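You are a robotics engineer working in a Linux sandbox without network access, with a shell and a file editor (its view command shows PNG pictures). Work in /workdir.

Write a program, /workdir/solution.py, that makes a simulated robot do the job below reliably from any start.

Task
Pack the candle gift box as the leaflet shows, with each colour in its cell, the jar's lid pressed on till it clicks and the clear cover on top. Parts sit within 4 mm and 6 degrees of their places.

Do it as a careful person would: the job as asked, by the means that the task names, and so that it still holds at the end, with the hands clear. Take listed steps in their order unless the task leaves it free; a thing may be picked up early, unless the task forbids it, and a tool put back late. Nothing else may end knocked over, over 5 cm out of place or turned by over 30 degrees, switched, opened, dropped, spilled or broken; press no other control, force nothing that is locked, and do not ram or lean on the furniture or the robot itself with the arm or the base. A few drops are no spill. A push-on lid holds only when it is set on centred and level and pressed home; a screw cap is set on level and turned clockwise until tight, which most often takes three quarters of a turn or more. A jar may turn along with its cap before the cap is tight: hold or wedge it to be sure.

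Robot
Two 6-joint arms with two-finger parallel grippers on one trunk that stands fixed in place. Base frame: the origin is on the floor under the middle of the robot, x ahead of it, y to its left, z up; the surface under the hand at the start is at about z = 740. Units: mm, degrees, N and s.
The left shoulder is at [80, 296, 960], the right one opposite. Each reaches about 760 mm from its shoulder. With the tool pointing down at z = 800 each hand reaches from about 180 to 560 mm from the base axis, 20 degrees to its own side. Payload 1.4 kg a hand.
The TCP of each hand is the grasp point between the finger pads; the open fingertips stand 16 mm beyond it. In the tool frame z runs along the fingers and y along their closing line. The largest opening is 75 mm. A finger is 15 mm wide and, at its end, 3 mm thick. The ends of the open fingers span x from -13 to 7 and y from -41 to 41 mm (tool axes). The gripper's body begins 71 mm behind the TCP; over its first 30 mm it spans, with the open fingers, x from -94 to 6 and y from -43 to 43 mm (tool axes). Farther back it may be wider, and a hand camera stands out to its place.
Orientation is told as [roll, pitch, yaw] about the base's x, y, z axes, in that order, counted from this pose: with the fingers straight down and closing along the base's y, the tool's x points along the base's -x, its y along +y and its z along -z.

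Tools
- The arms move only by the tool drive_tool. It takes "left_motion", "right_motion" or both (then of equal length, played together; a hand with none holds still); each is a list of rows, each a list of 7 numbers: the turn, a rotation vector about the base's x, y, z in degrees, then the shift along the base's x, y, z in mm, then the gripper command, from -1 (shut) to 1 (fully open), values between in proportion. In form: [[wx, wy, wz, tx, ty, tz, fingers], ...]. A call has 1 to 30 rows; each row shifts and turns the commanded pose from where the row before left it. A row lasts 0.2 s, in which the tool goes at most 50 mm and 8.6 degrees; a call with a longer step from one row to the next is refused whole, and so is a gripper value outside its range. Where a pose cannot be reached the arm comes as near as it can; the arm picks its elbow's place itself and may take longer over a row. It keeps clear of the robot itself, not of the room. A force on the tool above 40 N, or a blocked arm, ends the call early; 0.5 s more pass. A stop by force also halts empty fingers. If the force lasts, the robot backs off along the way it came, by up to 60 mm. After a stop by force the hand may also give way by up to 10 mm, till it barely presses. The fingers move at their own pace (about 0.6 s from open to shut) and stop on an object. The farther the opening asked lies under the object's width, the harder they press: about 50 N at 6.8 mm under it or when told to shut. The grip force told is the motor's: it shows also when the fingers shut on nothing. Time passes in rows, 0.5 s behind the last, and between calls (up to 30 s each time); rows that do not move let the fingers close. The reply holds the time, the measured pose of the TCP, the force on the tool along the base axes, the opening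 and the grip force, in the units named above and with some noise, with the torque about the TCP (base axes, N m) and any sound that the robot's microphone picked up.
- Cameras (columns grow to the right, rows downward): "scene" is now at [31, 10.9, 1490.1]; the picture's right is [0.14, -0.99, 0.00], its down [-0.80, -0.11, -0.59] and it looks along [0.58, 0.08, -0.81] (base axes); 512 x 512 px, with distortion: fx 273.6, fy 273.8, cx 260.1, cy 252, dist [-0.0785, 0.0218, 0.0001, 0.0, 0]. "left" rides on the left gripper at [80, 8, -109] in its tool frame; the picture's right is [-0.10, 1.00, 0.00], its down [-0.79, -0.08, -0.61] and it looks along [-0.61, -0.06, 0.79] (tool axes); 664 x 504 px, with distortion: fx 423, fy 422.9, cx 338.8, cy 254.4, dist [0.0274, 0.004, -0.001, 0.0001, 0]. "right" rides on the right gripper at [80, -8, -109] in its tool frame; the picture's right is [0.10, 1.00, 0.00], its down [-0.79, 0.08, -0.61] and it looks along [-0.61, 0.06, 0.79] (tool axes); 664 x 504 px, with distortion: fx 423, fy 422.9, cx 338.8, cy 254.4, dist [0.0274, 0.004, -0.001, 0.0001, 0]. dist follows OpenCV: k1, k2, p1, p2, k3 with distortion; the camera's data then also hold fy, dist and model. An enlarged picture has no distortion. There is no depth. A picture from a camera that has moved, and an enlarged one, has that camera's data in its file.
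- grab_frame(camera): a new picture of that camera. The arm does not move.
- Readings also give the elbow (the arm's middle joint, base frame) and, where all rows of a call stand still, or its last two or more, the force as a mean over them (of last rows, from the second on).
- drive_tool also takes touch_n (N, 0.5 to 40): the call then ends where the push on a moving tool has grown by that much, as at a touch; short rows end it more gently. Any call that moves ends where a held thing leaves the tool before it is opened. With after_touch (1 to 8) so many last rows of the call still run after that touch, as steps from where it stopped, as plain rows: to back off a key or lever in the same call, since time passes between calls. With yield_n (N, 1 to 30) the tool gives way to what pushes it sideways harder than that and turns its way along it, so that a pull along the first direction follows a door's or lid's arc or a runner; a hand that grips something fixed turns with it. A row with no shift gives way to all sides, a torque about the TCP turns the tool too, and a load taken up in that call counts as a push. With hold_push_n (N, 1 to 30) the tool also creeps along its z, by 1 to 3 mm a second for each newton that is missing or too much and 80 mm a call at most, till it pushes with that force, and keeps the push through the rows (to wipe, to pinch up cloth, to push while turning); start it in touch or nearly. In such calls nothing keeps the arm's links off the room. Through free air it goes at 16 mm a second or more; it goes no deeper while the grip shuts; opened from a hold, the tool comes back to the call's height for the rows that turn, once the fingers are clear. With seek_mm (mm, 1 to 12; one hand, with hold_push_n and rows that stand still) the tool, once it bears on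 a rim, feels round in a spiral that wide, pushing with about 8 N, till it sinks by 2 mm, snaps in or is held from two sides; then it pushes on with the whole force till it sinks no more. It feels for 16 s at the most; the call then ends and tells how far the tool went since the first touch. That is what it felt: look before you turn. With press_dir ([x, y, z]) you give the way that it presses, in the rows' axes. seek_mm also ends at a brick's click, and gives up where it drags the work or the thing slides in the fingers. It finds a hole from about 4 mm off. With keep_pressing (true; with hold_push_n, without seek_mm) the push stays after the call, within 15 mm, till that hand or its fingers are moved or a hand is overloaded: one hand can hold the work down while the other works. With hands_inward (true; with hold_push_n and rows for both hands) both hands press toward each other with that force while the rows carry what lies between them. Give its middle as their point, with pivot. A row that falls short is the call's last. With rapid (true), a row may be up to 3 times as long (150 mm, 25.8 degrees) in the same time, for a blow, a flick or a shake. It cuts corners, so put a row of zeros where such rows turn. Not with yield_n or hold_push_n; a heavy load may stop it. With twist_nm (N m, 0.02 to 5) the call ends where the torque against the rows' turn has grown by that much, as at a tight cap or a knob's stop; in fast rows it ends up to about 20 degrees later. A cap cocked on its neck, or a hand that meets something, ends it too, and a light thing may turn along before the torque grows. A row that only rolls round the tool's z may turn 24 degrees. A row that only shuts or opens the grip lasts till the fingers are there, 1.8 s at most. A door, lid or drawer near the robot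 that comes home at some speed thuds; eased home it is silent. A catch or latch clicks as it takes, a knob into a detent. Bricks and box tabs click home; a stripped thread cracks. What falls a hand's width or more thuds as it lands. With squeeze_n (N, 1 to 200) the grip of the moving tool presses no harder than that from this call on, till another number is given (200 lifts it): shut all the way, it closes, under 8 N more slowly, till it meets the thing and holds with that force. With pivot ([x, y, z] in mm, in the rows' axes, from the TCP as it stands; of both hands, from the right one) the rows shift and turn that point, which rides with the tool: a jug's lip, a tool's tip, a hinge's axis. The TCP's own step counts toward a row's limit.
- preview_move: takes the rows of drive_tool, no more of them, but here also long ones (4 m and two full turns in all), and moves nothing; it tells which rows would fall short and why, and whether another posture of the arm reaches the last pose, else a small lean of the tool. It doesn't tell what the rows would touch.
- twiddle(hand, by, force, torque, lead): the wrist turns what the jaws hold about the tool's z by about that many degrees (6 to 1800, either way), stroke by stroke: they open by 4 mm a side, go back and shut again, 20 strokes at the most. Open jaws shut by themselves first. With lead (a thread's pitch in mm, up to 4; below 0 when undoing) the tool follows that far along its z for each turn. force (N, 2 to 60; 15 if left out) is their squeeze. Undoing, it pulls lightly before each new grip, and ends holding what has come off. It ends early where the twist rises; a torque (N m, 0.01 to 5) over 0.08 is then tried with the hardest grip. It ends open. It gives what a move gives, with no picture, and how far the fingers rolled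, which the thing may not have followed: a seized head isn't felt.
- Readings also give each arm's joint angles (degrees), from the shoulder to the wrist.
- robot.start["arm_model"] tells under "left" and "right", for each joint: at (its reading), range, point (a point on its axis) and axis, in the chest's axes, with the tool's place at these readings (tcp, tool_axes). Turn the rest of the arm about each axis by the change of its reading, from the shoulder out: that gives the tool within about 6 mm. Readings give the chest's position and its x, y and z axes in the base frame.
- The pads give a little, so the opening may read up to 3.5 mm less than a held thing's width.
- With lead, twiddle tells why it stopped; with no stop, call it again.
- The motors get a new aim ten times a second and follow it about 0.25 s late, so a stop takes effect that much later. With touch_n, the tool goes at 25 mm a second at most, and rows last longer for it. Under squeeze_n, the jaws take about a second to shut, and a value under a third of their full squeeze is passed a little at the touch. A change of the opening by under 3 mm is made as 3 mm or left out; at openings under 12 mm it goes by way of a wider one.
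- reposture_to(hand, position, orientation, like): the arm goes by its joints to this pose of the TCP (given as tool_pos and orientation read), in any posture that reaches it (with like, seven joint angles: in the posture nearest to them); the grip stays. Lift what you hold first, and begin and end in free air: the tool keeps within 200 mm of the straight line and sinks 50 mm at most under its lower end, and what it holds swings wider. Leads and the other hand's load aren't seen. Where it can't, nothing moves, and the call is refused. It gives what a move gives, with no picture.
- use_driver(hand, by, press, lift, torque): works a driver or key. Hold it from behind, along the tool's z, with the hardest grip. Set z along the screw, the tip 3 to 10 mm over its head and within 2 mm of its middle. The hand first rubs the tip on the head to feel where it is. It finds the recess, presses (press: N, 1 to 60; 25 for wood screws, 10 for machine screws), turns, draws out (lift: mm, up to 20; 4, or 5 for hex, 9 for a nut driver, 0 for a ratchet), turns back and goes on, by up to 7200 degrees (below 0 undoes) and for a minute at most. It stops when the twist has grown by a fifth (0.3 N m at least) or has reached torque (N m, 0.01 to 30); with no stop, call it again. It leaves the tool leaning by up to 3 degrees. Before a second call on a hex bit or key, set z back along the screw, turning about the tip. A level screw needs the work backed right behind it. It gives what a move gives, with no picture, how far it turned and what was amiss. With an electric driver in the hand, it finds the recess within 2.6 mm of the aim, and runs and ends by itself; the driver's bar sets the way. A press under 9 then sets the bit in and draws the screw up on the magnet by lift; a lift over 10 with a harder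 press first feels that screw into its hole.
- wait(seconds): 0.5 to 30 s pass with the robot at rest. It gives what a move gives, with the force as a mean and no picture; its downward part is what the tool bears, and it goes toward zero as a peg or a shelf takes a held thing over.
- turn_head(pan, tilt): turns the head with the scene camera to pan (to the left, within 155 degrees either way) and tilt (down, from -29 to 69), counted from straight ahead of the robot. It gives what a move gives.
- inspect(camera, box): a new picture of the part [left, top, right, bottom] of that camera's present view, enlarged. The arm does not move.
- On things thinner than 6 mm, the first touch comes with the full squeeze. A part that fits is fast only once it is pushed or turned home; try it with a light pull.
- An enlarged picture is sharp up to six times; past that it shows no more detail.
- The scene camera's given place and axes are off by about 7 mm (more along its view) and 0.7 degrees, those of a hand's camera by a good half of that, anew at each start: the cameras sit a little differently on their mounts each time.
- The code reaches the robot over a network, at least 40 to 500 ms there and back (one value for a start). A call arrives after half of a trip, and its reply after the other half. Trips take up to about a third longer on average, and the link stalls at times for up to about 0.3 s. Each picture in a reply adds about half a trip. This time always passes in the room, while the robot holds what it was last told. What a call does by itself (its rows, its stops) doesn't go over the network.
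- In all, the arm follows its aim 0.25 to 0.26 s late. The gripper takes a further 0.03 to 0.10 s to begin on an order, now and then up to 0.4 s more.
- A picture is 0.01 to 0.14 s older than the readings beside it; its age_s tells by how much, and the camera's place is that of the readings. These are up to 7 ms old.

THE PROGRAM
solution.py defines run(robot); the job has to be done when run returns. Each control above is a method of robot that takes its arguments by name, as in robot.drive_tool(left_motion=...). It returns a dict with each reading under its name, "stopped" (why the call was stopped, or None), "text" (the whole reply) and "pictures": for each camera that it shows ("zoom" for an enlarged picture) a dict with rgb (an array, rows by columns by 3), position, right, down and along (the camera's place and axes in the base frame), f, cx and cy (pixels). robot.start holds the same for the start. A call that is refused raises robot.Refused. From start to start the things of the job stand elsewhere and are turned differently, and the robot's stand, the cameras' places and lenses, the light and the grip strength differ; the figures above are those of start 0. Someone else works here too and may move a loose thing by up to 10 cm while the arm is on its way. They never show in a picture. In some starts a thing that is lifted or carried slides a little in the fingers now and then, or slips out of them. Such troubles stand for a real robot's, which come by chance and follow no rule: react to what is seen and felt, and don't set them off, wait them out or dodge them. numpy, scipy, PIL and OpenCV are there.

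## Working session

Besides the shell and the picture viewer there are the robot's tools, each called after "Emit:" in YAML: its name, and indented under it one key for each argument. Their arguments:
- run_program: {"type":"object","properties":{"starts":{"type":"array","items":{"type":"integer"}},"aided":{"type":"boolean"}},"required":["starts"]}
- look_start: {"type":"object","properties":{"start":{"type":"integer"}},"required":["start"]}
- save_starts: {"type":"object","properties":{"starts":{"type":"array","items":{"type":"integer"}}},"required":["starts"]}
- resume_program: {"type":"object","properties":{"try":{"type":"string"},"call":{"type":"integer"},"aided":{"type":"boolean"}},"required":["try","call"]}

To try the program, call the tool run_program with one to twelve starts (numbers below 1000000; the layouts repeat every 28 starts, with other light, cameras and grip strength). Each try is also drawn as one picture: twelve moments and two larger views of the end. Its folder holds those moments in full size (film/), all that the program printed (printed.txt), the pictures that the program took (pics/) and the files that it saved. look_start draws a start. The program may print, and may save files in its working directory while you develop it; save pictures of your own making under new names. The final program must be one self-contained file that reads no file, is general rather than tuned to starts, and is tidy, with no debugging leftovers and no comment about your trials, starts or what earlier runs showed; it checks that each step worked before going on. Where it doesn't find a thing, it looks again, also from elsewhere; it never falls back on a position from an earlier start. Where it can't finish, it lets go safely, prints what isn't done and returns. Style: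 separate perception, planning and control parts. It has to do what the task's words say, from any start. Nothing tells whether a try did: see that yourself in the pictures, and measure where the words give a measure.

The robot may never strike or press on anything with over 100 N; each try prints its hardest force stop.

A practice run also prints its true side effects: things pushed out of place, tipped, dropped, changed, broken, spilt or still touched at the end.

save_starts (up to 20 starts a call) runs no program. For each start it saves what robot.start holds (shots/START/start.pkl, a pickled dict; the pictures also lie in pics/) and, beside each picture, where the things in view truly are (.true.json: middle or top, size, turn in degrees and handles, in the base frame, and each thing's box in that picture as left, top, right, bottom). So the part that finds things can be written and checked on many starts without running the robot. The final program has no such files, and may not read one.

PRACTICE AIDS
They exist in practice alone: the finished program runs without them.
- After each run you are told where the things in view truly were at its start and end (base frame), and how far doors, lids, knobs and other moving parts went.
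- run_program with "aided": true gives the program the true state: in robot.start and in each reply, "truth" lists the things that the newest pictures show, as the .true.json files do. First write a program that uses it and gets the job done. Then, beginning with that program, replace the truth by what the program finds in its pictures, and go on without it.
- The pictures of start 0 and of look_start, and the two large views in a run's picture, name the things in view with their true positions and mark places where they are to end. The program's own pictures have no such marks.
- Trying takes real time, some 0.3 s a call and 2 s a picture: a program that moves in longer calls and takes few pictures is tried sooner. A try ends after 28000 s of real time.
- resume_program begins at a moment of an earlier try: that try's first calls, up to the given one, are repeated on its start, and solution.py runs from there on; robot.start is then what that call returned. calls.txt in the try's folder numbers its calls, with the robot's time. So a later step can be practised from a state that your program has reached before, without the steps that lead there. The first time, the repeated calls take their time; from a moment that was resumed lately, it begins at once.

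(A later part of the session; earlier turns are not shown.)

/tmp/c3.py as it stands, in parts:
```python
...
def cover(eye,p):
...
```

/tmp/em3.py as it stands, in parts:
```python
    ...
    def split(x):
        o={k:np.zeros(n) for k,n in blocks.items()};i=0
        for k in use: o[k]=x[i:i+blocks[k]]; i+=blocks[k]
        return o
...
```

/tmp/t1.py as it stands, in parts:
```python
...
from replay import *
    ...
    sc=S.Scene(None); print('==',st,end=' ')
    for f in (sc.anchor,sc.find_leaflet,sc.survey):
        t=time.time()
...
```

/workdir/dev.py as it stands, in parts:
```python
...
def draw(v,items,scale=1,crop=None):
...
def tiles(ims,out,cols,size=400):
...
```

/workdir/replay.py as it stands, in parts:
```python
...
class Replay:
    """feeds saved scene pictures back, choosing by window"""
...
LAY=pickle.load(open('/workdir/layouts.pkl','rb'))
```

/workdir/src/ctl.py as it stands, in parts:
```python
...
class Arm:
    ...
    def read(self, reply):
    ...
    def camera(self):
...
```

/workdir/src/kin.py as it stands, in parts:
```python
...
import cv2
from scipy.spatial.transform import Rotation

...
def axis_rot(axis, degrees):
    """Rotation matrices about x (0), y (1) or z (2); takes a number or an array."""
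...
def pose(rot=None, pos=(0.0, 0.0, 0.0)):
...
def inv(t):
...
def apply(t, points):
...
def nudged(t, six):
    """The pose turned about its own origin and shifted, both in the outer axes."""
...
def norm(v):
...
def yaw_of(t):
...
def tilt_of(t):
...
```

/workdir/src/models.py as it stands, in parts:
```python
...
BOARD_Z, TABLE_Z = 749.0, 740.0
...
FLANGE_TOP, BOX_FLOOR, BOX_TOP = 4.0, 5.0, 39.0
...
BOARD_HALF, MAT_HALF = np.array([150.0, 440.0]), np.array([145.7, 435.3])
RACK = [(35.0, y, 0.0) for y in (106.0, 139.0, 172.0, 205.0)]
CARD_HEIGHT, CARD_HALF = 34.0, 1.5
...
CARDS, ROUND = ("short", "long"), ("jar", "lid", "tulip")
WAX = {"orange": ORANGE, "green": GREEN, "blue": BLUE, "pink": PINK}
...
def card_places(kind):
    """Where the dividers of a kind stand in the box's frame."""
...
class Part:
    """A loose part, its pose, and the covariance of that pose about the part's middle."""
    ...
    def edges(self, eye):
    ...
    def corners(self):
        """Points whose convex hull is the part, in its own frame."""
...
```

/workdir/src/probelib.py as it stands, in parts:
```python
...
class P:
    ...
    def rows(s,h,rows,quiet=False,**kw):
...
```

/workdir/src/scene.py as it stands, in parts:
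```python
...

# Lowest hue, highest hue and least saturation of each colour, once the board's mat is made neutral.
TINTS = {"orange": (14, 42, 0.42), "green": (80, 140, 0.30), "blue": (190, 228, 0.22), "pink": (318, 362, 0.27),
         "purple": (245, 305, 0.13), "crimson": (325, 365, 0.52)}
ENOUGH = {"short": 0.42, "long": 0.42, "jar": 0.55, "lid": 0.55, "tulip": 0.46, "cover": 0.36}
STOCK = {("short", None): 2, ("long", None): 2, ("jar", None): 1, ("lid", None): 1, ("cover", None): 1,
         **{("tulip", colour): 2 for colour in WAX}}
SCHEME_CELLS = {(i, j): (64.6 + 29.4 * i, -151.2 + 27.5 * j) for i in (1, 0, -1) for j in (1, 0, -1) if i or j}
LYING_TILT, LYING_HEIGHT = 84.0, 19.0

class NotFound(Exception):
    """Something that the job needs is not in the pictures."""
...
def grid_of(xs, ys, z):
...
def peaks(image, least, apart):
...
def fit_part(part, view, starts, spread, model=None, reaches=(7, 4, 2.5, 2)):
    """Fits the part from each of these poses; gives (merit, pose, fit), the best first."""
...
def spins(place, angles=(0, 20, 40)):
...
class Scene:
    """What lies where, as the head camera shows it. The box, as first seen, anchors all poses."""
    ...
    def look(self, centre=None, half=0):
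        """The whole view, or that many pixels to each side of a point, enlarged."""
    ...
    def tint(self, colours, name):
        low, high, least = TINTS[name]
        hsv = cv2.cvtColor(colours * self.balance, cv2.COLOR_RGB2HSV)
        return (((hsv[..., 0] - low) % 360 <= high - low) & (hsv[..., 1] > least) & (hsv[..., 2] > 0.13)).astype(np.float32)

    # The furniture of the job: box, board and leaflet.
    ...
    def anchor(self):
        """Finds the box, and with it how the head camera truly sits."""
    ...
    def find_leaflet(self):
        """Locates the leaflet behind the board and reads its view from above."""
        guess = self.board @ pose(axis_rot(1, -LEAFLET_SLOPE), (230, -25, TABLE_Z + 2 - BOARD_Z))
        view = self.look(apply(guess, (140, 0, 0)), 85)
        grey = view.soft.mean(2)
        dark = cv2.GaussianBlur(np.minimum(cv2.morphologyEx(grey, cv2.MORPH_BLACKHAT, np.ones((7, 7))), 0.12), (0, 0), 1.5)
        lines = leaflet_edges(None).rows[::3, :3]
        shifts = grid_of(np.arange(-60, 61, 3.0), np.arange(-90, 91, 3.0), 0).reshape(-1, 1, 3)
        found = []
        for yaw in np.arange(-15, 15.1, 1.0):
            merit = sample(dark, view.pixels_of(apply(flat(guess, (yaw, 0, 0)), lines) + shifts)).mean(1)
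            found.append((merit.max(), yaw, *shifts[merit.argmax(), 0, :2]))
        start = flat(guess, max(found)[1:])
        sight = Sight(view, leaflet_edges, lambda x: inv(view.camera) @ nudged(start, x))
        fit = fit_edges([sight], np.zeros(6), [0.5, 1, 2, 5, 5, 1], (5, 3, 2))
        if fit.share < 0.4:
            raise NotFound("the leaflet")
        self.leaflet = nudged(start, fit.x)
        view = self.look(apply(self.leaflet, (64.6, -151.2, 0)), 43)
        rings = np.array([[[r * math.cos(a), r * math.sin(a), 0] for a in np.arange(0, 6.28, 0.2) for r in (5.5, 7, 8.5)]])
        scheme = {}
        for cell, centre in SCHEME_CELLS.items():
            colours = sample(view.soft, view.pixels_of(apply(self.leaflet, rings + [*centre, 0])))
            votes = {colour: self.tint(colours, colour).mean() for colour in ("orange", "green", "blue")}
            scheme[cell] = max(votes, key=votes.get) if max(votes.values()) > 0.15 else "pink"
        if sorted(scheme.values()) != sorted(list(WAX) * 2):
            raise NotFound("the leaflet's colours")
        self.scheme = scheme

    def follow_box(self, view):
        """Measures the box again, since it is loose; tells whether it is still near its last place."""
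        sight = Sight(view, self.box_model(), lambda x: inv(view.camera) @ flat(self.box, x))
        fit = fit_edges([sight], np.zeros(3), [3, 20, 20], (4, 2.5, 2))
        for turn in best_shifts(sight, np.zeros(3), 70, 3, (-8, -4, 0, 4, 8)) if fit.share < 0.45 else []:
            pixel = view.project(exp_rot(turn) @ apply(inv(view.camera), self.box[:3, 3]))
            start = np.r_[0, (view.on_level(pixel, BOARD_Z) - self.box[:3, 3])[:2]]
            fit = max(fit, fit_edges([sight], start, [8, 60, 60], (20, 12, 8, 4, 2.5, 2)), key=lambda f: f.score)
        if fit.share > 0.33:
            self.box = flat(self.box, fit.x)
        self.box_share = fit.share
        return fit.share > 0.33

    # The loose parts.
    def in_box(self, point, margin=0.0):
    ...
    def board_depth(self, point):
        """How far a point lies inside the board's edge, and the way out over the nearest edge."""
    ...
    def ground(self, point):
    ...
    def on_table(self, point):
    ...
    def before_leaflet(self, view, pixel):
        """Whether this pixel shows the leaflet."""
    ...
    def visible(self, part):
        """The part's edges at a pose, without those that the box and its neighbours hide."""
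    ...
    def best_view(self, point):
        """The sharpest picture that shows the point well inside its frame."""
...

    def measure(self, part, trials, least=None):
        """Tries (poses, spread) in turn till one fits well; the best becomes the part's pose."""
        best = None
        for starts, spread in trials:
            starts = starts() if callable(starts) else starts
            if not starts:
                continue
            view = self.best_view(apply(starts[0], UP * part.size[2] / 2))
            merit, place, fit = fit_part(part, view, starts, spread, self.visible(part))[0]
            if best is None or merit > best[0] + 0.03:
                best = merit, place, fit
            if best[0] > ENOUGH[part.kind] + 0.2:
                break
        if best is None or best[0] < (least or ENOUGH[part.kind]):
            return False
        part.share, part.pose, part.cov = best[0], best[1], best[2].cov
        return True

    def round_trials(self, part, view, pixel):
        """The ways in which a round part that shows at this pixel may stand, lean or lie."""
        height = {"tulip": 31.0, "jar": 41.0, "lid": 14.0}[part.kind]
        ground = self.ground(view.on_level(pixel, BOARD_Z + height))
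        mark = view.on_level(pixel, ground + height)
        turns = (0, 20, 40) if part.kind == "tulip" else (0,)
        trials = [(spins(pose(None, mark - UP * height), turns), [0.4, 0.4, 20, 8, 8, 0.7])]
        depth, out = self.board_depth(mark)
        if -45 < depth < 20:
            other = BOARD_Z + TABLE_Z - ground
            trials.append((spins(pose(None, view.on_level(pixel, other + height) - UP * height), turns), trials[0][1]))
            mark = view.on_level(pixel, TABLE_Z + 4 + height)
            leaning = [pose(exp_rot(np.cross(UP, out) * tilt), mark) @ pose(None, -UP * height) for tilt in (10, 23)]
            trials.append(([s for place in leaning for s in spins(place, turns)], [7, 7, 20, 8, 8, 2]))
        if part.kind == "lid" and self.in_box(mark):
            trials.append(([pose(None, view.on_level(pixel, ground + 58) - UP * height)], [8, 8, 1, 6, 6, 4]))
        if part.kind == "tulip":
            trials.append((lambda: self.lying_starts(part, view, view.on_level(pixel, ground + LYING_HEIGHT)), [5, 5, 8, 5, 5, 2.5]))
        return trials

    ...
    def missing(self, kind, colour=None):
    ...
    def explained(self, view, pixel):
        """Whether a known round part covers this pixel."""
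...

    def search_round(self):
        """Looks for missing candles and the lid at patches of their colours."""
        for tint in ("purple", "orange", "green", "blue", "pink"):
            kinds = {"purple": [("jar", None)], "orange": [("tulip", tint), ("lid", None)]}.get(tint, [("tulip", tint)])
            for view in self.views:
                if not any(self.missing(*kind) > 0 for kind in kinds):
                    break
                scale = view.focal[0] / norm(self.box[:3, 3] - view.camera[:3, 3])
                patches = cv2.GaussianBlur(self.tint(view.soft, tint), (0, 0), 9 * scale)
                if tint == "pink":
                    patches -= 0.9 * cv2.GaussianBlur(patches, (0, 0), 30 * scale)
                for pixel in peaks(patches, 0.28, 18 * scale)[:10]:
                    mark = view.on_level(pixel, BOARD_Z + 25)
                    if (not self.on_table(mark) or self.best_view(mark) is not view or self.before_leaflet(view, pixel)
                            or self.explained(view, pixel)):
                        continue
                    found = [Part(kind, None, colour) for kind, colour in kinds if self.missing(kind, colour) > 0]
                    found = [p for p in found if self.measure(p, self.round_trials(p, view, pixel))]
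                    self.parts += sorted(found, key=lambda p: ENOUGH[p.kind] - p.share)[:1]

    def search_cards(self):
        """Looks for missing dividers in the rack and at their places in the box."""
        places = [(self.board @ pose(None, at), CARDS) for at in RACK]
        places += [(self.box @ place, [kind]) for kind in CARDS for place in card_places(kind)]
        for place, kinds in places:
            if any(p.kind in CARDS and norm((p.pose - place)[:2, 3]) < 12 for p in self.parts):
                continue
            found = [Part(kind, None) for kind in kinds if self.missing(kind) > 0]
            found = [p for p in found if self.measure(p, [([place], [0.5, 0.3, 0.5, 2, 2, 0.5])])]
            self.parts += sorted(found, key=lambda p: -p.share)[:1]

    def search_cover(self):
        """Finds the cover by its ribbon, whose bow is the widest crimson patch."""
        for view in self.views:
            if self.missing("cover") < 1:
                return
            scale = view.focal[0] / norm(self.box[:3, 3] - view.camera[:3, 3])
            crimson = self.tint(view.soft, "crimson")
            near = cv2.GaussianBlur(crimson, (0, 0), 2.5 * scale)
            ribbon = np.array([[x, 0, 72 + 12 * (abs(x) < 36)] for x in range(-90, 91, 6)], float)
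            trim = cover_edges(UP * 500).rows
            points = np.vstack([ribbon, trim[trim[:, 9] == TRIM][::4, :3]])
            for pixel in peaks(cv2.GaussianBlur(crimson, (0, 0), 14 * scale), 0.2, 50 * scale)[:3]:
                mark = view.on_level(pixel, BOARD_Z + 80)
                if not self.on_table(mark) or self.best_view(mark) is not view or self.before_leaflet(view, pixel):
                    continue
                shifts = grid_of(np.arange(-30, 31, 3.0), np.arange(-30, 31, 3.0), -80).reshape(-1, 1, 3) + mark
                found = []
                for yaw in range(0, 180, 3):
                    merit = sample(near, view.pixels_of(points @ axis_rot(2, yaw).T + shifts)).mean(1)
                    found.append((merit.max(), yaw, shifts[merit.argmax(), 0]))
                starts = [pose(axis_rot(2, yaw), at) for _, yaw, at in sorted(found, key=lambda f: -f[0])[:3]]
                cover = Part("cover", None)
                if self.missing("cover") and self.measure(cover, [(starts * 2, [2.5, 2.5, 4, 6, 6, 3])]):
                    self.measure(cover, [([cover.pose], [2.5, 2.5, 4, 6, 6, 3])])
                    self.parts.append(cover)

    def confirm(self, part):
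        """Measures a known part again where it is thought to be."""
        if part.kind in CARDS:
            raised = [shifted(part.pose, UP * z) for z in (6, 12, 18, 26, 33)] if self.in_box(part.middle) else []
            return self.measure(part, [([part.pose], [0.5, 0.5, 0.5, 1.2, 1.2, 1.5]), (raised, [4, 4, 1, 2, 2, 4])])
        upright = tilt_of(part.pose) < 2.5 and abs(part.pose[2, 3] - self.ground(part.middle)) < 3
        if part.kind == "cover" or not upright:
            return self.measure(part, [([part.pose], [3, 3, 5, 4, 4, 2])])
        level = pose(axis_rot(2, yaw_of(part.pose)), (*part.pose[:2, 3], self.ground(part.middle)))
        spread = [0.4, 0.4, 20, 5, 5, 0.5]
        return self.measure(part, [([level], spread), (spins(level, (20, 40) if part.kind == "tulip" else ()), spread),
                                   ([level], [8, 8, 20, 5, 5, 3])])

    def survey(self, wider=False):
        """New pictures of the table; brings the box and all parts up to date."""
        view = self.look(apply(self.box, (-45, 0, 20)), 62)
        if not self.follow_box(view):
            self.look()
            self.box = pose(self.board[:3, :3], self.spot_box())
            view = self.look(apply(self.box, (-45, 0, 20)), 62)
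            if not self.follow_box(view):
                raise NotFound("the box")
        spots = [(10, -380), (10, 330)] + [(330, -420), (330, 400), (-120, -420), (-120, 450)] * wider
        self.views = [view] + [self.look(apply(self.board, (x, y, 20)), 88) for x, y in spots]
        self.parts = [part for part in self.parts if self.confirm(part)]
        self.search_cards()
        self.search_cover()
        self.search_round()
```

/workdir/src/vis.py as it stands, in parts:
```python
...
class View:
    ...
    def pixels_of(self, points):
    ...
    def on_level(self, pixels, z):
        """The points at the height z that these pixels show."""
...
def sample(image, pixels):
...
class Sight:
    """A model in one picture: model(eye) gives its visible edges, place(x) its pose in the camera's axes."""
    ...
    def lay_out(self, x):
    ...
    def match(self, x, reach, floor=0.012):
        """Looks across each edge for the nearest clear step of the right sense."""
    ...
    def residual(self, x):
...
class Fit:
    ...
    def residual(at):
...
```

View /tmp/m1.png

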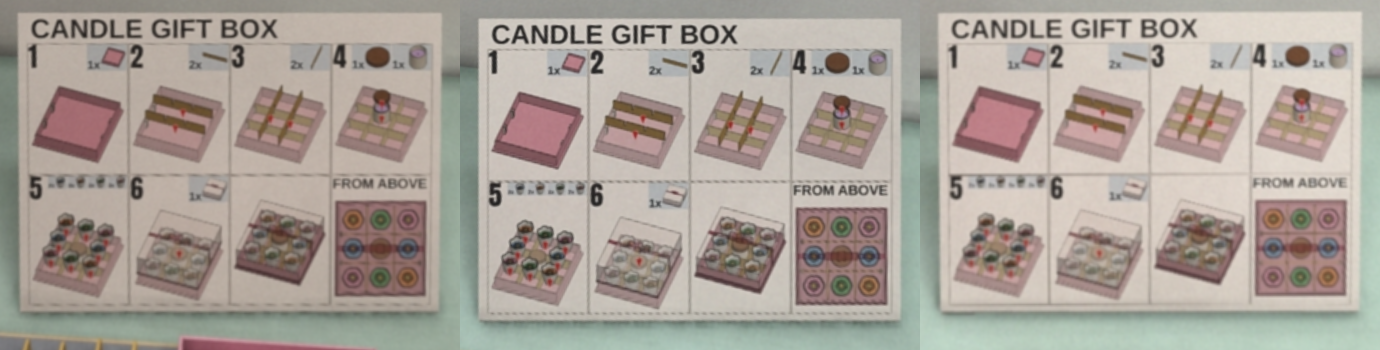

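```bash
cd /workdir; python3 - <<'E'
import re
s=open('src/scene.py').read()
a=s.index("        self.leaflet = nudged(start, fit.x)\n"); b=s.index("    def follow_box")
s=s[:a]+'''        self.leaflet = nudged(start, fit.x)

    def read_leaflet(self):
        """Reads the colour of each cell from the leaflet's view from above."""
        view = self.look(apply(self.leaflet, SCHEME_MIDDLE), 43)

        def colours_at(points):
            return sample(view.soft, view.pixels_of(apply(self.leaflet, points))) * self.balance

        side = np.linspace(-1, 1, 21)
        border = np.array([[*point, 0] for s in side for point in ((s, 1), (s, -1), (1, s), (-1, s))])
        middles = grid_of(np.arange(-14, 14.1), np.arange(-14, 14.1), 0).reshape(-1, 1, 3) + SCHEME_MIDDLE
        outside, inside = (colours_at(middles + border * (SCHEME_HALF + by))[..., 1].mean(1) for by in (1.5, -1.5))
        middle = middles[(outside - inside).argmax(), 0]
        ring = np.vstack([axis_rot(2, np.arange(0, 360, 10))[:, :, 0] * radius for radius in (6.5, 7.5, 8.5)])
        colours = colours_at(np.array([middle + SCHEME_PITCH * (*cell, 0) + ring for cell in CELLS]))
        likeness = np.percentile((colours / colours.mean(2, keepdims=True)) @ np.array(list(INKS.values())).T, 75, axis=1)
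        chosen = linear_sum_assignment(-np.repeat(likeness, 2, axis=1))[1] // 2
        if (outside - inside).max() < 0.1 or (likeness[:, :3].argmax(0)[:, None] != np.arange(8)).all(1).any() or (
                chosen[likeness[:, :3].argmax(0)] != (0, 1, 2)).any():
            raise NotFound("the leaflet's colours")
        self.scheme = {cell: list(INKS)[i] for cell, i in zip(CELLS, chosen)}
        self.likeness = likeness, (outside - inside).max(), middle

'''+s[b:]
s=s.replace('''SCHEME_CELLS = {(i, j): (64.6 + 29.4 * i, -151.2 + 27.5 * j) for i in (1, 0, -1) for j in (1, 0, -1) if i or j}
''','''CELLS = [(i, j) for i in (1, 0, -1) for j in (1, 0, -1) if i or j]
# The leaflet's view from above, on the sheet, and the weights that bring out each of its inks.
SCHEME_MIDDLE, SCHEME_HALF, SCHEME_PITCH = np.array([[64.6, -151.2, 0], [48.5, 45.7, 0], [29.4, 27.5, 0]])
INKS = {"orange": (0.8, 0.4, -1.2), "green": (-0.7, 1.2, -0.5), "blue": (-1, 0, 1), "pink": (0.5, -1, 0.5)}
''')
open('src/scene.py','w').write(s)
s=open('src/kin.py').read()
s=s.replace("from scipy.spatial.transform import Rotation","from scipy.optimize import linear_sum_assignment\nfrom scipy.spatial.transform import Rotation")
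open('src/kin.py','w').write(s)
E
cat > /tmp/l1.py <<'E'
import sys,time; sys.path.insert(0,'/workdir')
from replay import *
ims=[]
for st in (1,5,8,9,12,14,15,16):
    r=Replay(sorted(f[:-4] for f in glob.glob(f'runs/011_start{st}/v0*.pkl'))); S.take_picture=r.take
    sc=S.Scene(None); sc.anchor()
    try: sc.find_leaflet(); sc.read_leaflet()
    except S.NotFound as e: print(e); continue
    print(st,''.join(c[0] for c in sc.scheme.values()),sc.likeness[1:]); 
    if st in(1,5): print(sc.likeness[0].T)
E
python3 /tmp/l1.py
```

```text
1 ogpbbpgo (np.float32(0.49501824), array([  71.6, -150.2,    0. ]))
[[ 0.7   0.17  0.16 -0.23 -0.21  0.16  0.18  0.71]
 [-0.13  0.4  -0.24  0.04  0.04 -0.23  0.41 -0.12]
 [-0.6  -0.04 -0.21  0.31  0.31 -0.21 -0.04 -0.59]
 [ 0.06 -0.26  0.21  0.04  0.03  0.21 -0.25  0.06]]
5 ogpbbpgo (np.float32(0.5664561), array([  63.6, -151.2,    0. ]))
[[ 0.7   0.17  0.15 -0.23 -0.23  0.15  0.17  0.69]
 [-0.1   0.41 -0.21  0.06  0.07 -0.2   0.43 -0.08]
 [-0.59 -0.03 -0.2   0.3   0.3  -0.19 -0.03 -0.58]
 [ 0.04 -0.28  0.19  0.02  0.02  0.18 -0.28  0.03]]
8 ogpbbpgo (np.float32(0.50731516), array([  63.6, -151.2,    0. ]))
9 ogpbbpgo (np.float32(0.5200805), array([  63.6, -151.2,    0. ]))
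12 ogpbbpgo (np.float32(0.54533964), array([  63.6, -151.2,    0. ]))
14 ogpbbpgo (np.float32(0.50982535), array([  63.6, -151.2,    0. ]))
15 ogpbbpgo (np.float32(0.545815), array([  63.6, -151.2,    0. ]))
16 ogpbbpgo (np.float32(0.4807244), array([  72.6, -150.2,    0. ]))
```

```bash
cd /workdir; python3 - <<'E'
s=open('src/scene.py').read()
a=s.index("        chosen = linear_sum_assignment"); b=s.index("    def follow_box")
s=s[:a]+'''        scheme = {CELLS[i]: colour for colour, column in zip(INKS, likeness.T) for i in np.argsort(-column)[:2]}
        if (outside - inside).max() < 0.2 or len(scheme) < len(CELLS):
            raise NotFound("the leaflet's colours")
        self.scheme = scheme

'''+s[b:]
a=s.index("# Lowest hue"); b=s.index("ENOUGH =")
s=s[:a]+'''# The ranges of hue, saturation and value of each colour, once the board's mat is made neutral.
TINTS = {"orange": (12, 42, 0.50, 1, 0.3, 9), "green": (80, 145, 0.27, 1, 0.13, 9), "blue": (190, 228, 0.25, 1, 0.13, 9),
         "pink": (318, 358, 0.27, 0.5, 0.25, 9), "purple": (240, 305, 0.11, 1, 0.13, 9), "wood": (12, 36, 0.26, 0.6, 0.15, 0.72),
         "crimson": (325, 365, 0.48, 1, 0.13, 9)}
'''+s[b:]
s=s.replace('''        low, high, least = TINTS[name]
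        hsv = cv2.cvtColor(colours * self.balance, cv2.COLOR_RGB2HSV)
        return (((hsv[..., 0] - low) % 360 <= high - low) & (hsv[..., 1] > least) & (hsv[..., 2] > 0.13)).astype(np.float32)
''','''        low, high = np.reshape(TINTS[name], (3, 2)).T
        hsv = cv2.cvtColor(colours * self.balance, cv2.COLOR_RGB2HSV)
        hsv[..., 0] = (hsv[..., 0] - low[0]) % 360 + low[0]
        return ((hsv >= low) & (hsv <= high)).all(-1).astype(np.float32)
''')
a=s.index("    def search_round"); b=s.index("    def search_cards")
s=s[:a]+'''    def search_round(self):
        """Looks for missing candles and the lid at patches of their colours."""
        for kind, colour, tint in [("jar", None, "purple")] + [("tulip", c, c) for c in WAX] + [("lid", None, "wood")]:
            spots = []
            for view in self.views if self.missing(kind, colour) > 0 else []:
                scale = view.focal[0] / norm(self.box[:3, 3] - view.camera[:3, 3])
                patches = cv2.GaussianBlur(self.tint(view.soft, tint), (0, 0), 9 * scale)
                patches -= 0.9 * cv2.GaussianBlur(patches, (0, 0), 30 * scale)
                spots += [(patches[pixel[1], pixel[0]], view, pixel) for pixel in peaks(patches, 0.2, 18 * scale)]
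            tried = 0
            for _, view, pixel in sorted(spots, key=lambda spot: -spot[0]):
                mark = view.on_level(pixel, BOARD_Z + 25)
                if not self.on_table(mark) or self.before_leaflet(view, pixel) or self.explained(view, pixel):
                    continue
                part, tried = Part(kind, None, colour), tried + 1
                if self.measure(part, self.round_trials(part, view, pixel)) and self.stands_alone(part):
                    self.parts.append(part)
                if self.missing(kind, colour) < 1 or tried > 10:
                    break

    def stands_alone(self, part):
        return all(norm(part.middle - other.middle) > 24 for other in self.parts if other.kind in ROUND and other is not part)

'''+s[b:]
s=s.replace("if not self.on_table(mark) or self.best_view(mark) is not view or self.before_leaflet(view, pixel):\n                    continue\n                shifts","if not self.on_table(mark) or self.before_leaflet(view, pixel):\n                    continue\n                shifts")
open('src/scene.py','w').write(s)
s=open('src/kin.py').read()
s=s.replace("from scipy.optimize import linear_sum_assignment\n","")
open('src/kin.py','w').write(s)
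s=open('/tmp/t1.py').read()
s=s.replace("sc.find_leaflet,sc.survey","sc.find_leaflet,sc.read_leaflet,sc.survey")
open('/tmp/t1.py','w').write(s)
E
python3 /tmp/t1.py
```

```text
== 1 0.3s 1.4s 0.0s 5.4s [7.39 5.72] -0.1 [-35.08  25.49] ooggbbpp
cover e=[ 2.4  2.5 -2.7] tilt 3/3 sh 0.85
green tulip e=[ 6.5 -5.  -9. ] tilt 0/0 sh 0.66
lid e=[ 0.4  2.  -2.3] tilt 16/29 sh 0.56
MISSED pink tulip gift candle [506.0, -496.0, 760.0] t84
== 5 0.2s 1.2s 0.0s 2.2s [1.95 7.41] -0.3 [-35.02  24.96] ooggbbpp
cover e=[ 0.8  2.1 -1.6] tilt 0/0 sh 0.87
lid e=[-2.5  2.   8. ] tilt 0/5 sh 0.81
== 8 0.2s 1.1s 0.0s 1.4s [-0.4   0.97] -0.6 [-35.07  25.77] ooggbbpp
green tulip e=[ 5.2 -4.4 -9. ] tilt 0/0 sh 0.69
blue tulip e=[ 4.3  1.  -8.9] tilt 0/0 sh 0.71
== 9 0.2s 1.3s 0.0s 2.8s [-7.14 -1.96] -0.3 [-35.05  25.48] ooggbbpp
cover e=[ 3.9  3.6 -4. ] tilt 3/3 sh 0.85
orange tulip e=[-0.3 -0.7  0.4] tilt 85/84 sh 0.53
blue tulip e=[ 2.9 -2.4 -5. ] tilt 2/0 sh 0.67
lid e=[-1.2 -0.6  0.6] tilt 8/20 sh 0.73
== 12 0.2s 1.3s 0.0s 2.7s [-5.12 -0.7 ] 0.2 [-35.11  24.95] ooggbbpp
cover e=[ 1.8  2.2 -3.1] tilt 0/0 sh 0.86
blue tulip e=[ 1.2 -0.8  0.1] tilt 85/84 sh 0.48
== 14 0.2s 1.2s 0.0s 2.6s [10.76  9.29] 0.6 [-35.1   25.37] ooggbbpp
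FALSE short divider [485.64  46.81 766.14] 0.72
FALSE long divider [480.47 145.6  765.89] 0.68
cover e=[ 2.5  2.2 -3.3] tilt 0/0 sh 0.89
pink tulip e=[0.6 0.6 0.9] tilt 84/84 sh 0.52
MISSED short card divider [483.0, 145.0, 766.0] t0
MISSED long card divider [483.0, 46.0, 766.0] t180
== 15 0.2s 1.2s 0.0s 3.4s [ 8.25 -1.01] -0.3 [-35.13  25.45] ooggbbpp
FALSE short divider [436.4   46.9  766.15] 0.69
FALSE long divider [432.5  145.4  765.98] 0.67
orange tulip e=[ 1.6 -2.3 -1.1] tilt 85/84 sh 0.47
MISSED short card divider [433.0, 145.0, 766.0] t0
MISSED long card divider [433.0, 46.0, 766.0] t180
== 16 0.3s 1.5s 0.0s 2.7s [  8.88 -11.39] -0.5 [-35.11  25.02] ooggbbpp
green tulip e=[-0.   0.2 -0. ] tilt 0/0 sh 0.56
lid e=[ 0.5 -0.2  0.1] tilt 0/0 sh 0.67
```

```bash
cd /workdir; cat > /tmp/t2.py <<'E'
import sys,time; sys.path.insert(0,'/workdir')
from replay import *
for st in (8,9,1,5):
    r=Replay(sorted(f[:-4] for f in glob.glob(f'runs/011_start{st}/v0*.pkl'))); S.take_picture=r.take
    sc=S.Scene(None); sc.anchor(); sc.find_leaflet(); sc.survey()
    W=inv(pose(None,(*LAY[st][0],749))@inv(sc.box))
    print('==',st)
    for t in r.used[0].meta['truth']:
        if 'tulip' in t['name'] or 'jar' in t['name']:
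            c=apply(W,t['centre']); d,out=sc.board_depth(c)
            if d<30: print(t['name'],t['centre'],t['tilt'],'depth %.1f'%d,out[:2].round())
print()
for st,(b,tr) in LAY.items():
    o=[]
    for t in tr:
        if 'tulip' in t['name'] or 'jar' in t['name'] or 'cover' in t['name']:
            c=np.array(t['centre'])-[b[0]-35,b[1]+25,0]; d=min(150-abs(c[0]),440-abs(c[1]))
            if t['tilt']>1 or d<12: o.append('%s d%.0f t%d z%d'%(t['name'].split()[1][:3] if 'lid' not in t['name'] else 'lid',d,t['tilt'],c[2]))
    print(st,b,o)
E
python3 /tmp/t2.py
```

```text
== 8
pink tulip gift candle [576.0, -336.0, 776.0] 0 depth 13.2 [-0. -1.]
green tulip gift candle [325.0, 16.0, 767.0] 0 depth -22.9 [-1.  0.]
green tulip gift candle [402.0, -345.0, 776.0] 0 depth 4.2 [-0. -1.]
blue tulip gift candle [352.0, 88.0, 776.0] 0 depth 4.1 [-1.  0.]
== 9
pink tulip gift candle [304.0, 16.0, 776.0] 0 depth 6.1 [-1.  0.]
orange tulip gift candle [509.0, -403.0, 759.0] 84 depth -53.5 [-0. -1.]
orange tulip gift candle [319.0, -187.0, 776.0] 0 depth 21.1 [-1.  0.]
blue tulip gift candle [332.0, -346.0, 776.0] 0 depth 3.5 [-0. -1.]
wooden jar lid [287.0, -62.0, 753.0] 20 depth -10.9 [-1.  0.]
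== 1
pink tulip gift candle [251.0, 1.0, 776.0] 0 depth 3.1 [-1.  0.]
pink tulip gift candle [506.0, -496.0, 760.0] 84 depth -46.4 [-0. -1.]
green tulip gift candle [509.0, -432.0, 776.0] 0 depth 17.6 [-0. -1.]
wooden jar lid [304.0, -455.0, 755.0] 29 depth -5.5 [-0. -1.]
== 5
pink tulip gift candle [256.0, 20.0, 776.0] 0 depth 8.0 [-1.  0.]
green tulip gift candle [294.0, -404.0, 759.0] 84 depth -54.0 [-0. -1.]
orange tulip gift candle [469.0, -405.0, 759.0] 84 depth -54.9 [-0. -1.]
orange tulip gift candle [226.0, -112.0, 767.0] 0 depth -21.9 [-1.  0.]
wooden jar lid [229.0, -202.0, 749.0] 5 depth -18.9 [-1.  0.]

0 (483, 15) []
1 (433, -35) ['tul d3 t0 z776', 'tul d-46 t84 z760', 'box d35 t3 z792', 'lid d-5 t29 z755']
2 (483, 15) ['tul d-66 t84 z759', 'jar d-17 t17 z769', 'lid d-11 t20 z754']
3 (483, -35) ['tul d-23 t0 z767', 'tul d-18 t0 z767', 'tul d-21 t0 z767']
4 (433, -35) ['tul d5 t0 z776', 'tul d-23 t0 z767', 'jar d-25 t13 z768']
5 (433, 65) ['tul d8 t0 z776', 'tul d-54 t84 z759', 'tul d-55 t84 z759', 'tul d-22 t0 z767', 'lid d-19 t5 z749']
6 (533, 115) ['tul d11 t0 z776', 'tul d-22 t0 z767', 'tul d7 t0 z776', 'tul d2 t0 z776']
7 (533, -35) ['tul d2 t0 z776', 'tul d-16 t0 z767']
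8 (533, 65) ['tul d-23 t0 z767', 'tul d5 t0 z776', 'tul d4 t0 z776']
9 (483, 65) ['tul d6 t0 z776', 'tul d-53 t84 z759', 'tul d4 t0 z776', 'box d17 t3 z792', 'lid d-11 t20 z753']
10 (483, 15) ['tul d-20 t0 z767', 'tul d4 t0 z776']
11 (533, 65) ['lid d-9 t22 z754']
12 (533, -35) ['tul d6 t0 z776', 'tul d-56 t84 z759']
13 (483, 115) ['tul d-66 t84 z759', 'tul d-64 t84 z759', 'lid d-6 t26 z755']
14 (483, -85) ['tul d-59 t84 z759', 'tul d4 t0 z776', 'tul d-24 t0 z767']
15 (433, -85) ['tul d-20 t0 z767', 'tul d-62 t84 z760', 'jar d8 t0 z773', 'lid d8 t0 z757']
16 (433, -85) ['tul d11 t0 z776', 'jar d-22 t14 z768', 'box d61 t4 z793']
17 (483, 15) ['tul d2 t0 z776', 'jar d-26 t11 z768', 'lid d11 t0 z757']
18 (433, 115) ['tul d6 t0 z776', 'tul d2 t0 z776', 'tul d5 t0 z776', 'lid d1 t0 z757']
19 (583, 65) ['tul d9 t0 z776', 'jar d-25 t13 z768', 'box d18 t3 z792']
```

```bash
cd /workdir; python3 - <<'E'
s=open('src/scene.py').read()
s=s.replace('''            merit, place, fit = fit_part(part, view, starts, spread, self.visible(part))[0]
            if best is None or merit > best[0] + 0.03:
                best = merit, place, fit
''','''            results = fit_part(part, view, starts, spread, self.visible(part))
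            result = max(((merit - 0.04 * self.unrest(part, place), place, fit) for merit, place, fit in results), key=lambda r: r[0])
            if best is None or result[0] > best[0] + 0.03:
                best = result
''')
s=s.replace('''    def measure(self, part, trials, least=None):''','''    def unrest(self, part, place):
        """By how many millimetres a round part at this pose would hang in the air or stick in the board."""
        if part.kind not in ROUND or self.in_box(place[:3, 3]):
            return 0.0
        points = apply(place, part.corners())
        depth = (BOARD_HALF - np.abs(apply(inv(self.board), points)[:, :2])).min(1)
        over_board, over_table = np.maximum(points[:, 2] - BOARD_Z, -depth).min(), points[:, 2].min() - TABLE_Z
        hanging = min(over_table, max(over_board, -self.board_depth(place[:3, 3])[0]))
        return max(0.0, -over_board - 2.5, -over_table - 2.5, hanging - 2.5)

    def measure(self, part, trials, least=None):''')
s=s.replace('''for tilt in (10, 23)]
            trials.append(([s for place in leaning for s in spins(place, turns)], [7, 7, 20, 8, 8, 2]))''','''for tilt in (7, 15, 23, 30)]
            trials.append((leaning if part.kind != "tulip" else spins(leaning[1]), [4, 4, 20, 8, 8, 2]))''')
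s=s.replace('''            if best[0] > ENOUGH[part.kind] + 0.2:
                break''','''            if best[0] > ENOUGH[part.kind] + (0.2 if part.kind == "tulip" else 0.35):
                break''')
s=s.replace('''        places = [(self.board @ pose(None, at), CARDS) for at in RACK]
        places += [(self.box @ place, [kind]) for kind in CARDS for place in card_places(kind)]
        for place, kinds in places:
            if any(p.kind in CARDS and norm((p.pose - place)[:2, 3]) < 12 for p in self.parts):
                continue
            found = [Part(kind, None) for kind in kinds if self.missing(kind) > 0]
            found = [p for p in found if self.measure(p, [([place], [0.5, 0.3, 0.5, 2, 2, 0.5])])]
            self.parts += sorted(found, key=lambda p: -p.share)[:1]
''','''        for kind in CARDS:
            for place in [self.board @ pose(None, at) for at in RACK[kind]] + [self.box @ at for at in card_places(kind)]:
                taken = any(p.kind in CARDS and norm((p.pose - place)[:2, 3]) < 12 for p in self.parts)
                card = Part(kind, place)
                if self.missing(kind) > 0 and not taken and self.confirm(card):
                    self.parts.append(card)
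''')
s=s.replace('''                if self.missing("cover") and self.measure(cover, [(starts * 2, [2.5, 2.5, 4, 6, 6, 3])]):
                    self.measure(cover, [([cover.pose], [2.5, 2.5, 4, 6, 6, 3])])
                    self.parts.append(cover)''','''                if self.missing("cover") and self.measure(cover, [(starts, [2.5, 2.5, 4, 6, 6, 3])]) and self.confirm(cover):
                    self.parts.append(cover)''')
a=s.index("        upright = tilt_of(part.pose) < 2.5"); b=s.index("    def survey")
s=s[:a]+'''        ground = BOARD_Z + FLANGE_TOP if part.kind == "cover" and self.in_box(part.middle) else self.ground(part.middle)
        level = pose(axis_rot(2, yaw_of(part.pose)), (*part.pose[:2, 3], ground))
        free = [3, 3, 5, 4, 4, 2]
        if tilt_of(part.pose) > 2.5 or abs(part.pose[2, 3] - ground) > (5 if part.kind == "cover" else 3):
            return self.measure(part, [([part.pose], free)])
        if part.kind == "cover":
            return self.measure(part, [([level], [0.05, 0.05, 4, 5, 5, 0.05]), ([part.pose], free)])
        spread = [0.4, 0.4, 20, 5, 5, 0.5]
        return self.measure(part, [([level], spread), (spins(level, (20, 40) if part.kind == "tulip" else ()), spread),
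                                   ([level], [8, 8, 20, 5, 5, 3])])

'''+s[b:]
open('src/scene.py','w').write(s)
s=open('src/models.py').read()
s=s.replace('RACK = [(35.0, y, 0.0) for y in (106.0, 139.0, 172.0, 205.0)]','RACK = {"long": [(35.0, 106.0, 0.0), (35.0, 139.0, 0.0)], "short": [(35.0, 172.0, 0.0), (35.0, 205.0, 0.0)]}')
open('src/models.py','w').write(s)
E
python3 /tmp/t1.py
```

```text
== 1 0.3s 1.2s 0.0s 5.1s [7.39 5.72] -0.1 [-35.08  25.49] ooggbbpp
cover e=[ 2.3  2.4 -2.5] tilt 3/3 sh 0.85
lid e=[ 1.5 -1.2 -2.2] tilt 29/29 sh 0.76
MISSED pink tulip gift candle [506.0, -496.0, 760.0] t84
== 5 0.2s 1.3s 0.0s 2.2s [1.95 7.41] -0.3 [-35.02  24.96] ooggbbpp
lid e=[-1.1  0.8  3.7] tilt 7/5 sh 0.81
== 8 0.2s 1.2s 0.0s 1.8s [-0.4   0.97] -0.6 [-35.07  25.77] ooggbbpp

== 9 0.2s 1.3s 0.0s 2.6s [-7.14 -1.96] -0.3 [-35.05  25.48] ooggbbpp
cover e=[ 3.8  3.5 -3.8] tilt 3/3 sh 0.85
orange tulip e=[-0.3 -0.7  0.4] tilt 85/84 sh 0.53
lid e=[-1.2 -0.5  0.5] tilt 7/20 sh 0.72
== 12 0.2s 1.1s 0.0s 2.3s [-5.12 -0.7 ] 0.2 [-35.11  24.95] ooggbbpp
blue tulip e=[ 1.2 -0.8  0.1] tilt 85/84 sh 0.48
== 14 0.2s 1.4s 0.0s 2.2s [10.76  9.29] 0.6 [-35.1   25.37] ooggbbpp
pink tulip e=[0.6 0.6 0.9] tilt 84/84 sh 0.52
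== 15 0.2s 1.3s 0.0s 3.0s [ 8.25 -1.01] -0.3 [-35.13  25.45] ooggbbpp
orange tulip e=[ 1.6 -2.3 -1.1] tilt 85/84 sh 0.47
== 16 0.2s 1.3s 0.0s 2.1s [  8.88 -11.39] -0.5 [-35.11  25.02] ooggbbpp
green tulip e=[-0.   0.2 -0. ] tilt 0/0 sh 0.56
lid e=[ 0.5 -0.2  0.1] tilt 0/0 sh 0.67
```

```bash
cd /workdir; cat > /tmp/t3.py <<'E'
import sys,time; sys.path.insert(0,'/workdir')
from replay import *
ims=[]
for st,key in ((1,'pink tulip'),(9,'wooden'),(5,'wooden'),(9,'cover'),(15,'orange tulip'),(12,'blue tulip')):
    r=Replay(sorted(f[:-4] for f in glob.glob(f'runs/011_start{st}/v0*.pkl'))); S.take_picture=r.take
    sc=S.Scene(None); sc.anchor(); sc.find_leaflet(); sc.survey()
    W=inv(pose(None,(*LAY[st][0],749))@inv(sc.box))
    t=max((t for t in r.used[0].meta['truth'] if key in t['name']),key=lambda t:t['tilt']); c=apply(W,t['centre'])
    v=sc.best_view(c); px=v.pixels_of(c).astype(int); h=130 if key=='cover' else 45
    crop=(px[0]-h,px[1]-h,px[0]+h,px[1]+h); k=2 if key=='cover' else 5
    ims+=[draw(v,[],k,crop),draw(v,[(v.pixels_of(apply(p.pose,p.edges(apply(inv(p.pose),v.camera[:3,3])).rows[:,:3])),(0,255,255)) for p in sc.parts],k,crop)]
tiles(ims,'/tmp/m1.png',4,380)
E
python3 /tmp/t3.py
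```

```text
Traceback (most recent call last):
  File "/tmp/t3.py", line 12, in <module>
    tiles(ims,'/tmp/m1.png',4,380)
    ~~~~~^^^^^^^^^^^^^^^^^^^^^^^^^
  File "/workdir/dev.py", line 39, in tiles
    s=size/max(im.size); res.append(im.resize((int(im.width*s),int(im.height*s)),Image.LANCZOS))
                                    ~~~~~~~~~^^^^^^^^^^^^^^^^^^^^^^^^^^^^^^^^^^^^^^^^^^^^^^^^^^
ValueError: height and width must be > 0
```

View /tmp/m1.png

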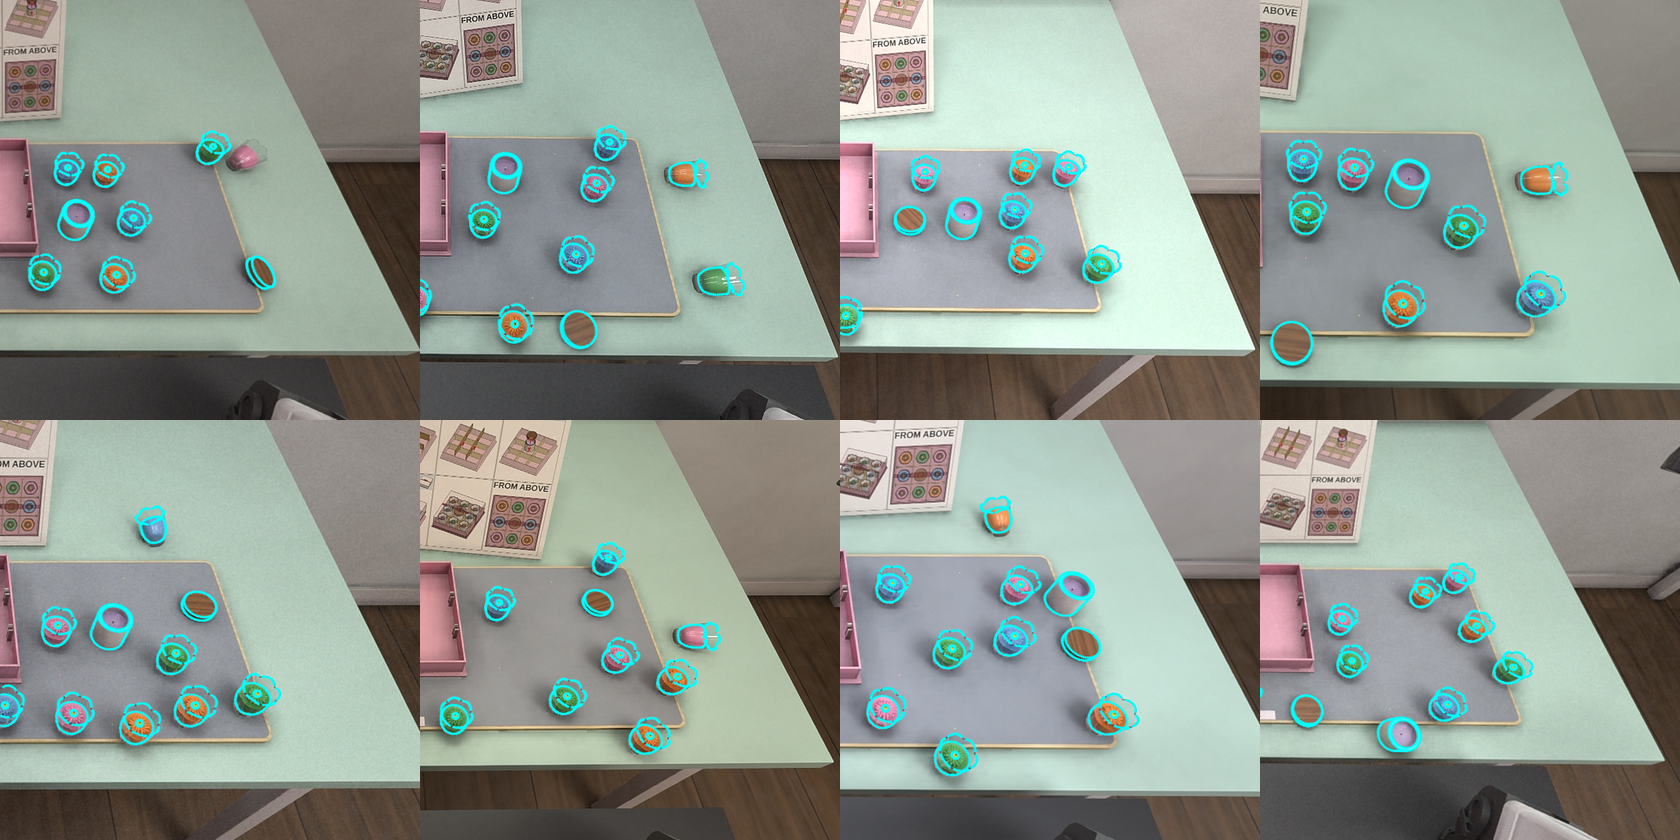

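```bash
cd /workdir; cat > /tmp/t3.py <<'E'
import sys,time; sys.path.insert(0,'/workdir')
from replay import *
ims=[]
for st,key in ((1,'pink'),(15,'orange'),(12,'blue'),(5,'green'),(14,'pink'),(9,'orange')):
    r=Replay(sorted(f[:-4] for f in glob.glob(f'runs/011_start{st}/v0*.pkl'))); S.take_picture=r.take
    sc=S.Scene(None); sc.anchor(); sc.find_leaflet(); sc.survey()
    W=inv(pose(None,(*LAY[st][0],749))@inv(sc.box))
    t=max((t for t in r.used[0].meta['truth'] if key+' tulip' in t['name']),key=lambda t:t['tilt']); c=apply(W,t['centre'])
    v=sc.best_view(c); px=v.pixels_of(c).astype(int); h=40
    p=Part('tulip',None,key); ok=sc.measure(p,sc.round_trials(p,v,px),0.1); print(st,ok,p.share,p.middle-c,tilt_of(p.pose))
    s=Sight(v,p.edges,lambda x:inv(v.camera)@p.pose); s.match(0,2); rows=s.lay_out(0)[0]
    good=np.abs(s.residual(0))<.8
    for k in np.unique(rows[:,9]):
        m=np.array([(np.abs(s.points[good]-q).sum(1)<1e-6).any() for q in rows[rows[:,9]==k,:3]]); print('  kind',k,len(m),m.mean().round(2))
    crop=(px[0]-h,px[1]-h,px[0]+h,px[1]+h); k=5
    ims+=[draw(v,[],k,crop),draw(v,[(v.pixels_of(apply(p.pose,rows[:,:3])),(0,255,255)),(s.found[good],(255,0,0))],k,crop)]
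tiles(ims,'/tmp/m1.png',4,380)
E
python3 /tmp/t3.py
```

```text
1 True 0.44874616926356703 [ 1.97 -0.56 -0.97] 83.4157714266794
  kind 2.0 62 0.74
  kind 11.0 60 0.38
15 True 0.475691399227832 [ 1.51 -2.26 -0.92] 84.91019414693797
  kind 4.0 60 0.75
  kind 11.0 60 0.5
12 True 0.4786944107014299 [ 1.12 -0.8   0.18] 85.35424276626819
  kind 6.0 62 0.81
  kind 11.0 60 0.42
5 True 0.6177372021134354 [-0.16  0.75  0.89] 83.82859139391081
  kind 5.0 60 0.73
  kind 11.0 60 0.75
14 True 0.5164759240745741 [0.83 0.43 0.62] 84.12182291352168
  kind 2.0 60 0.68
  kind 11.0 60 0.55
9 True 0.541526529027803 [-0.48 -0.64  0.52] 84.93641678790037
  kind 4.0 61 0.64
  kind 11.0 60 0.78
```

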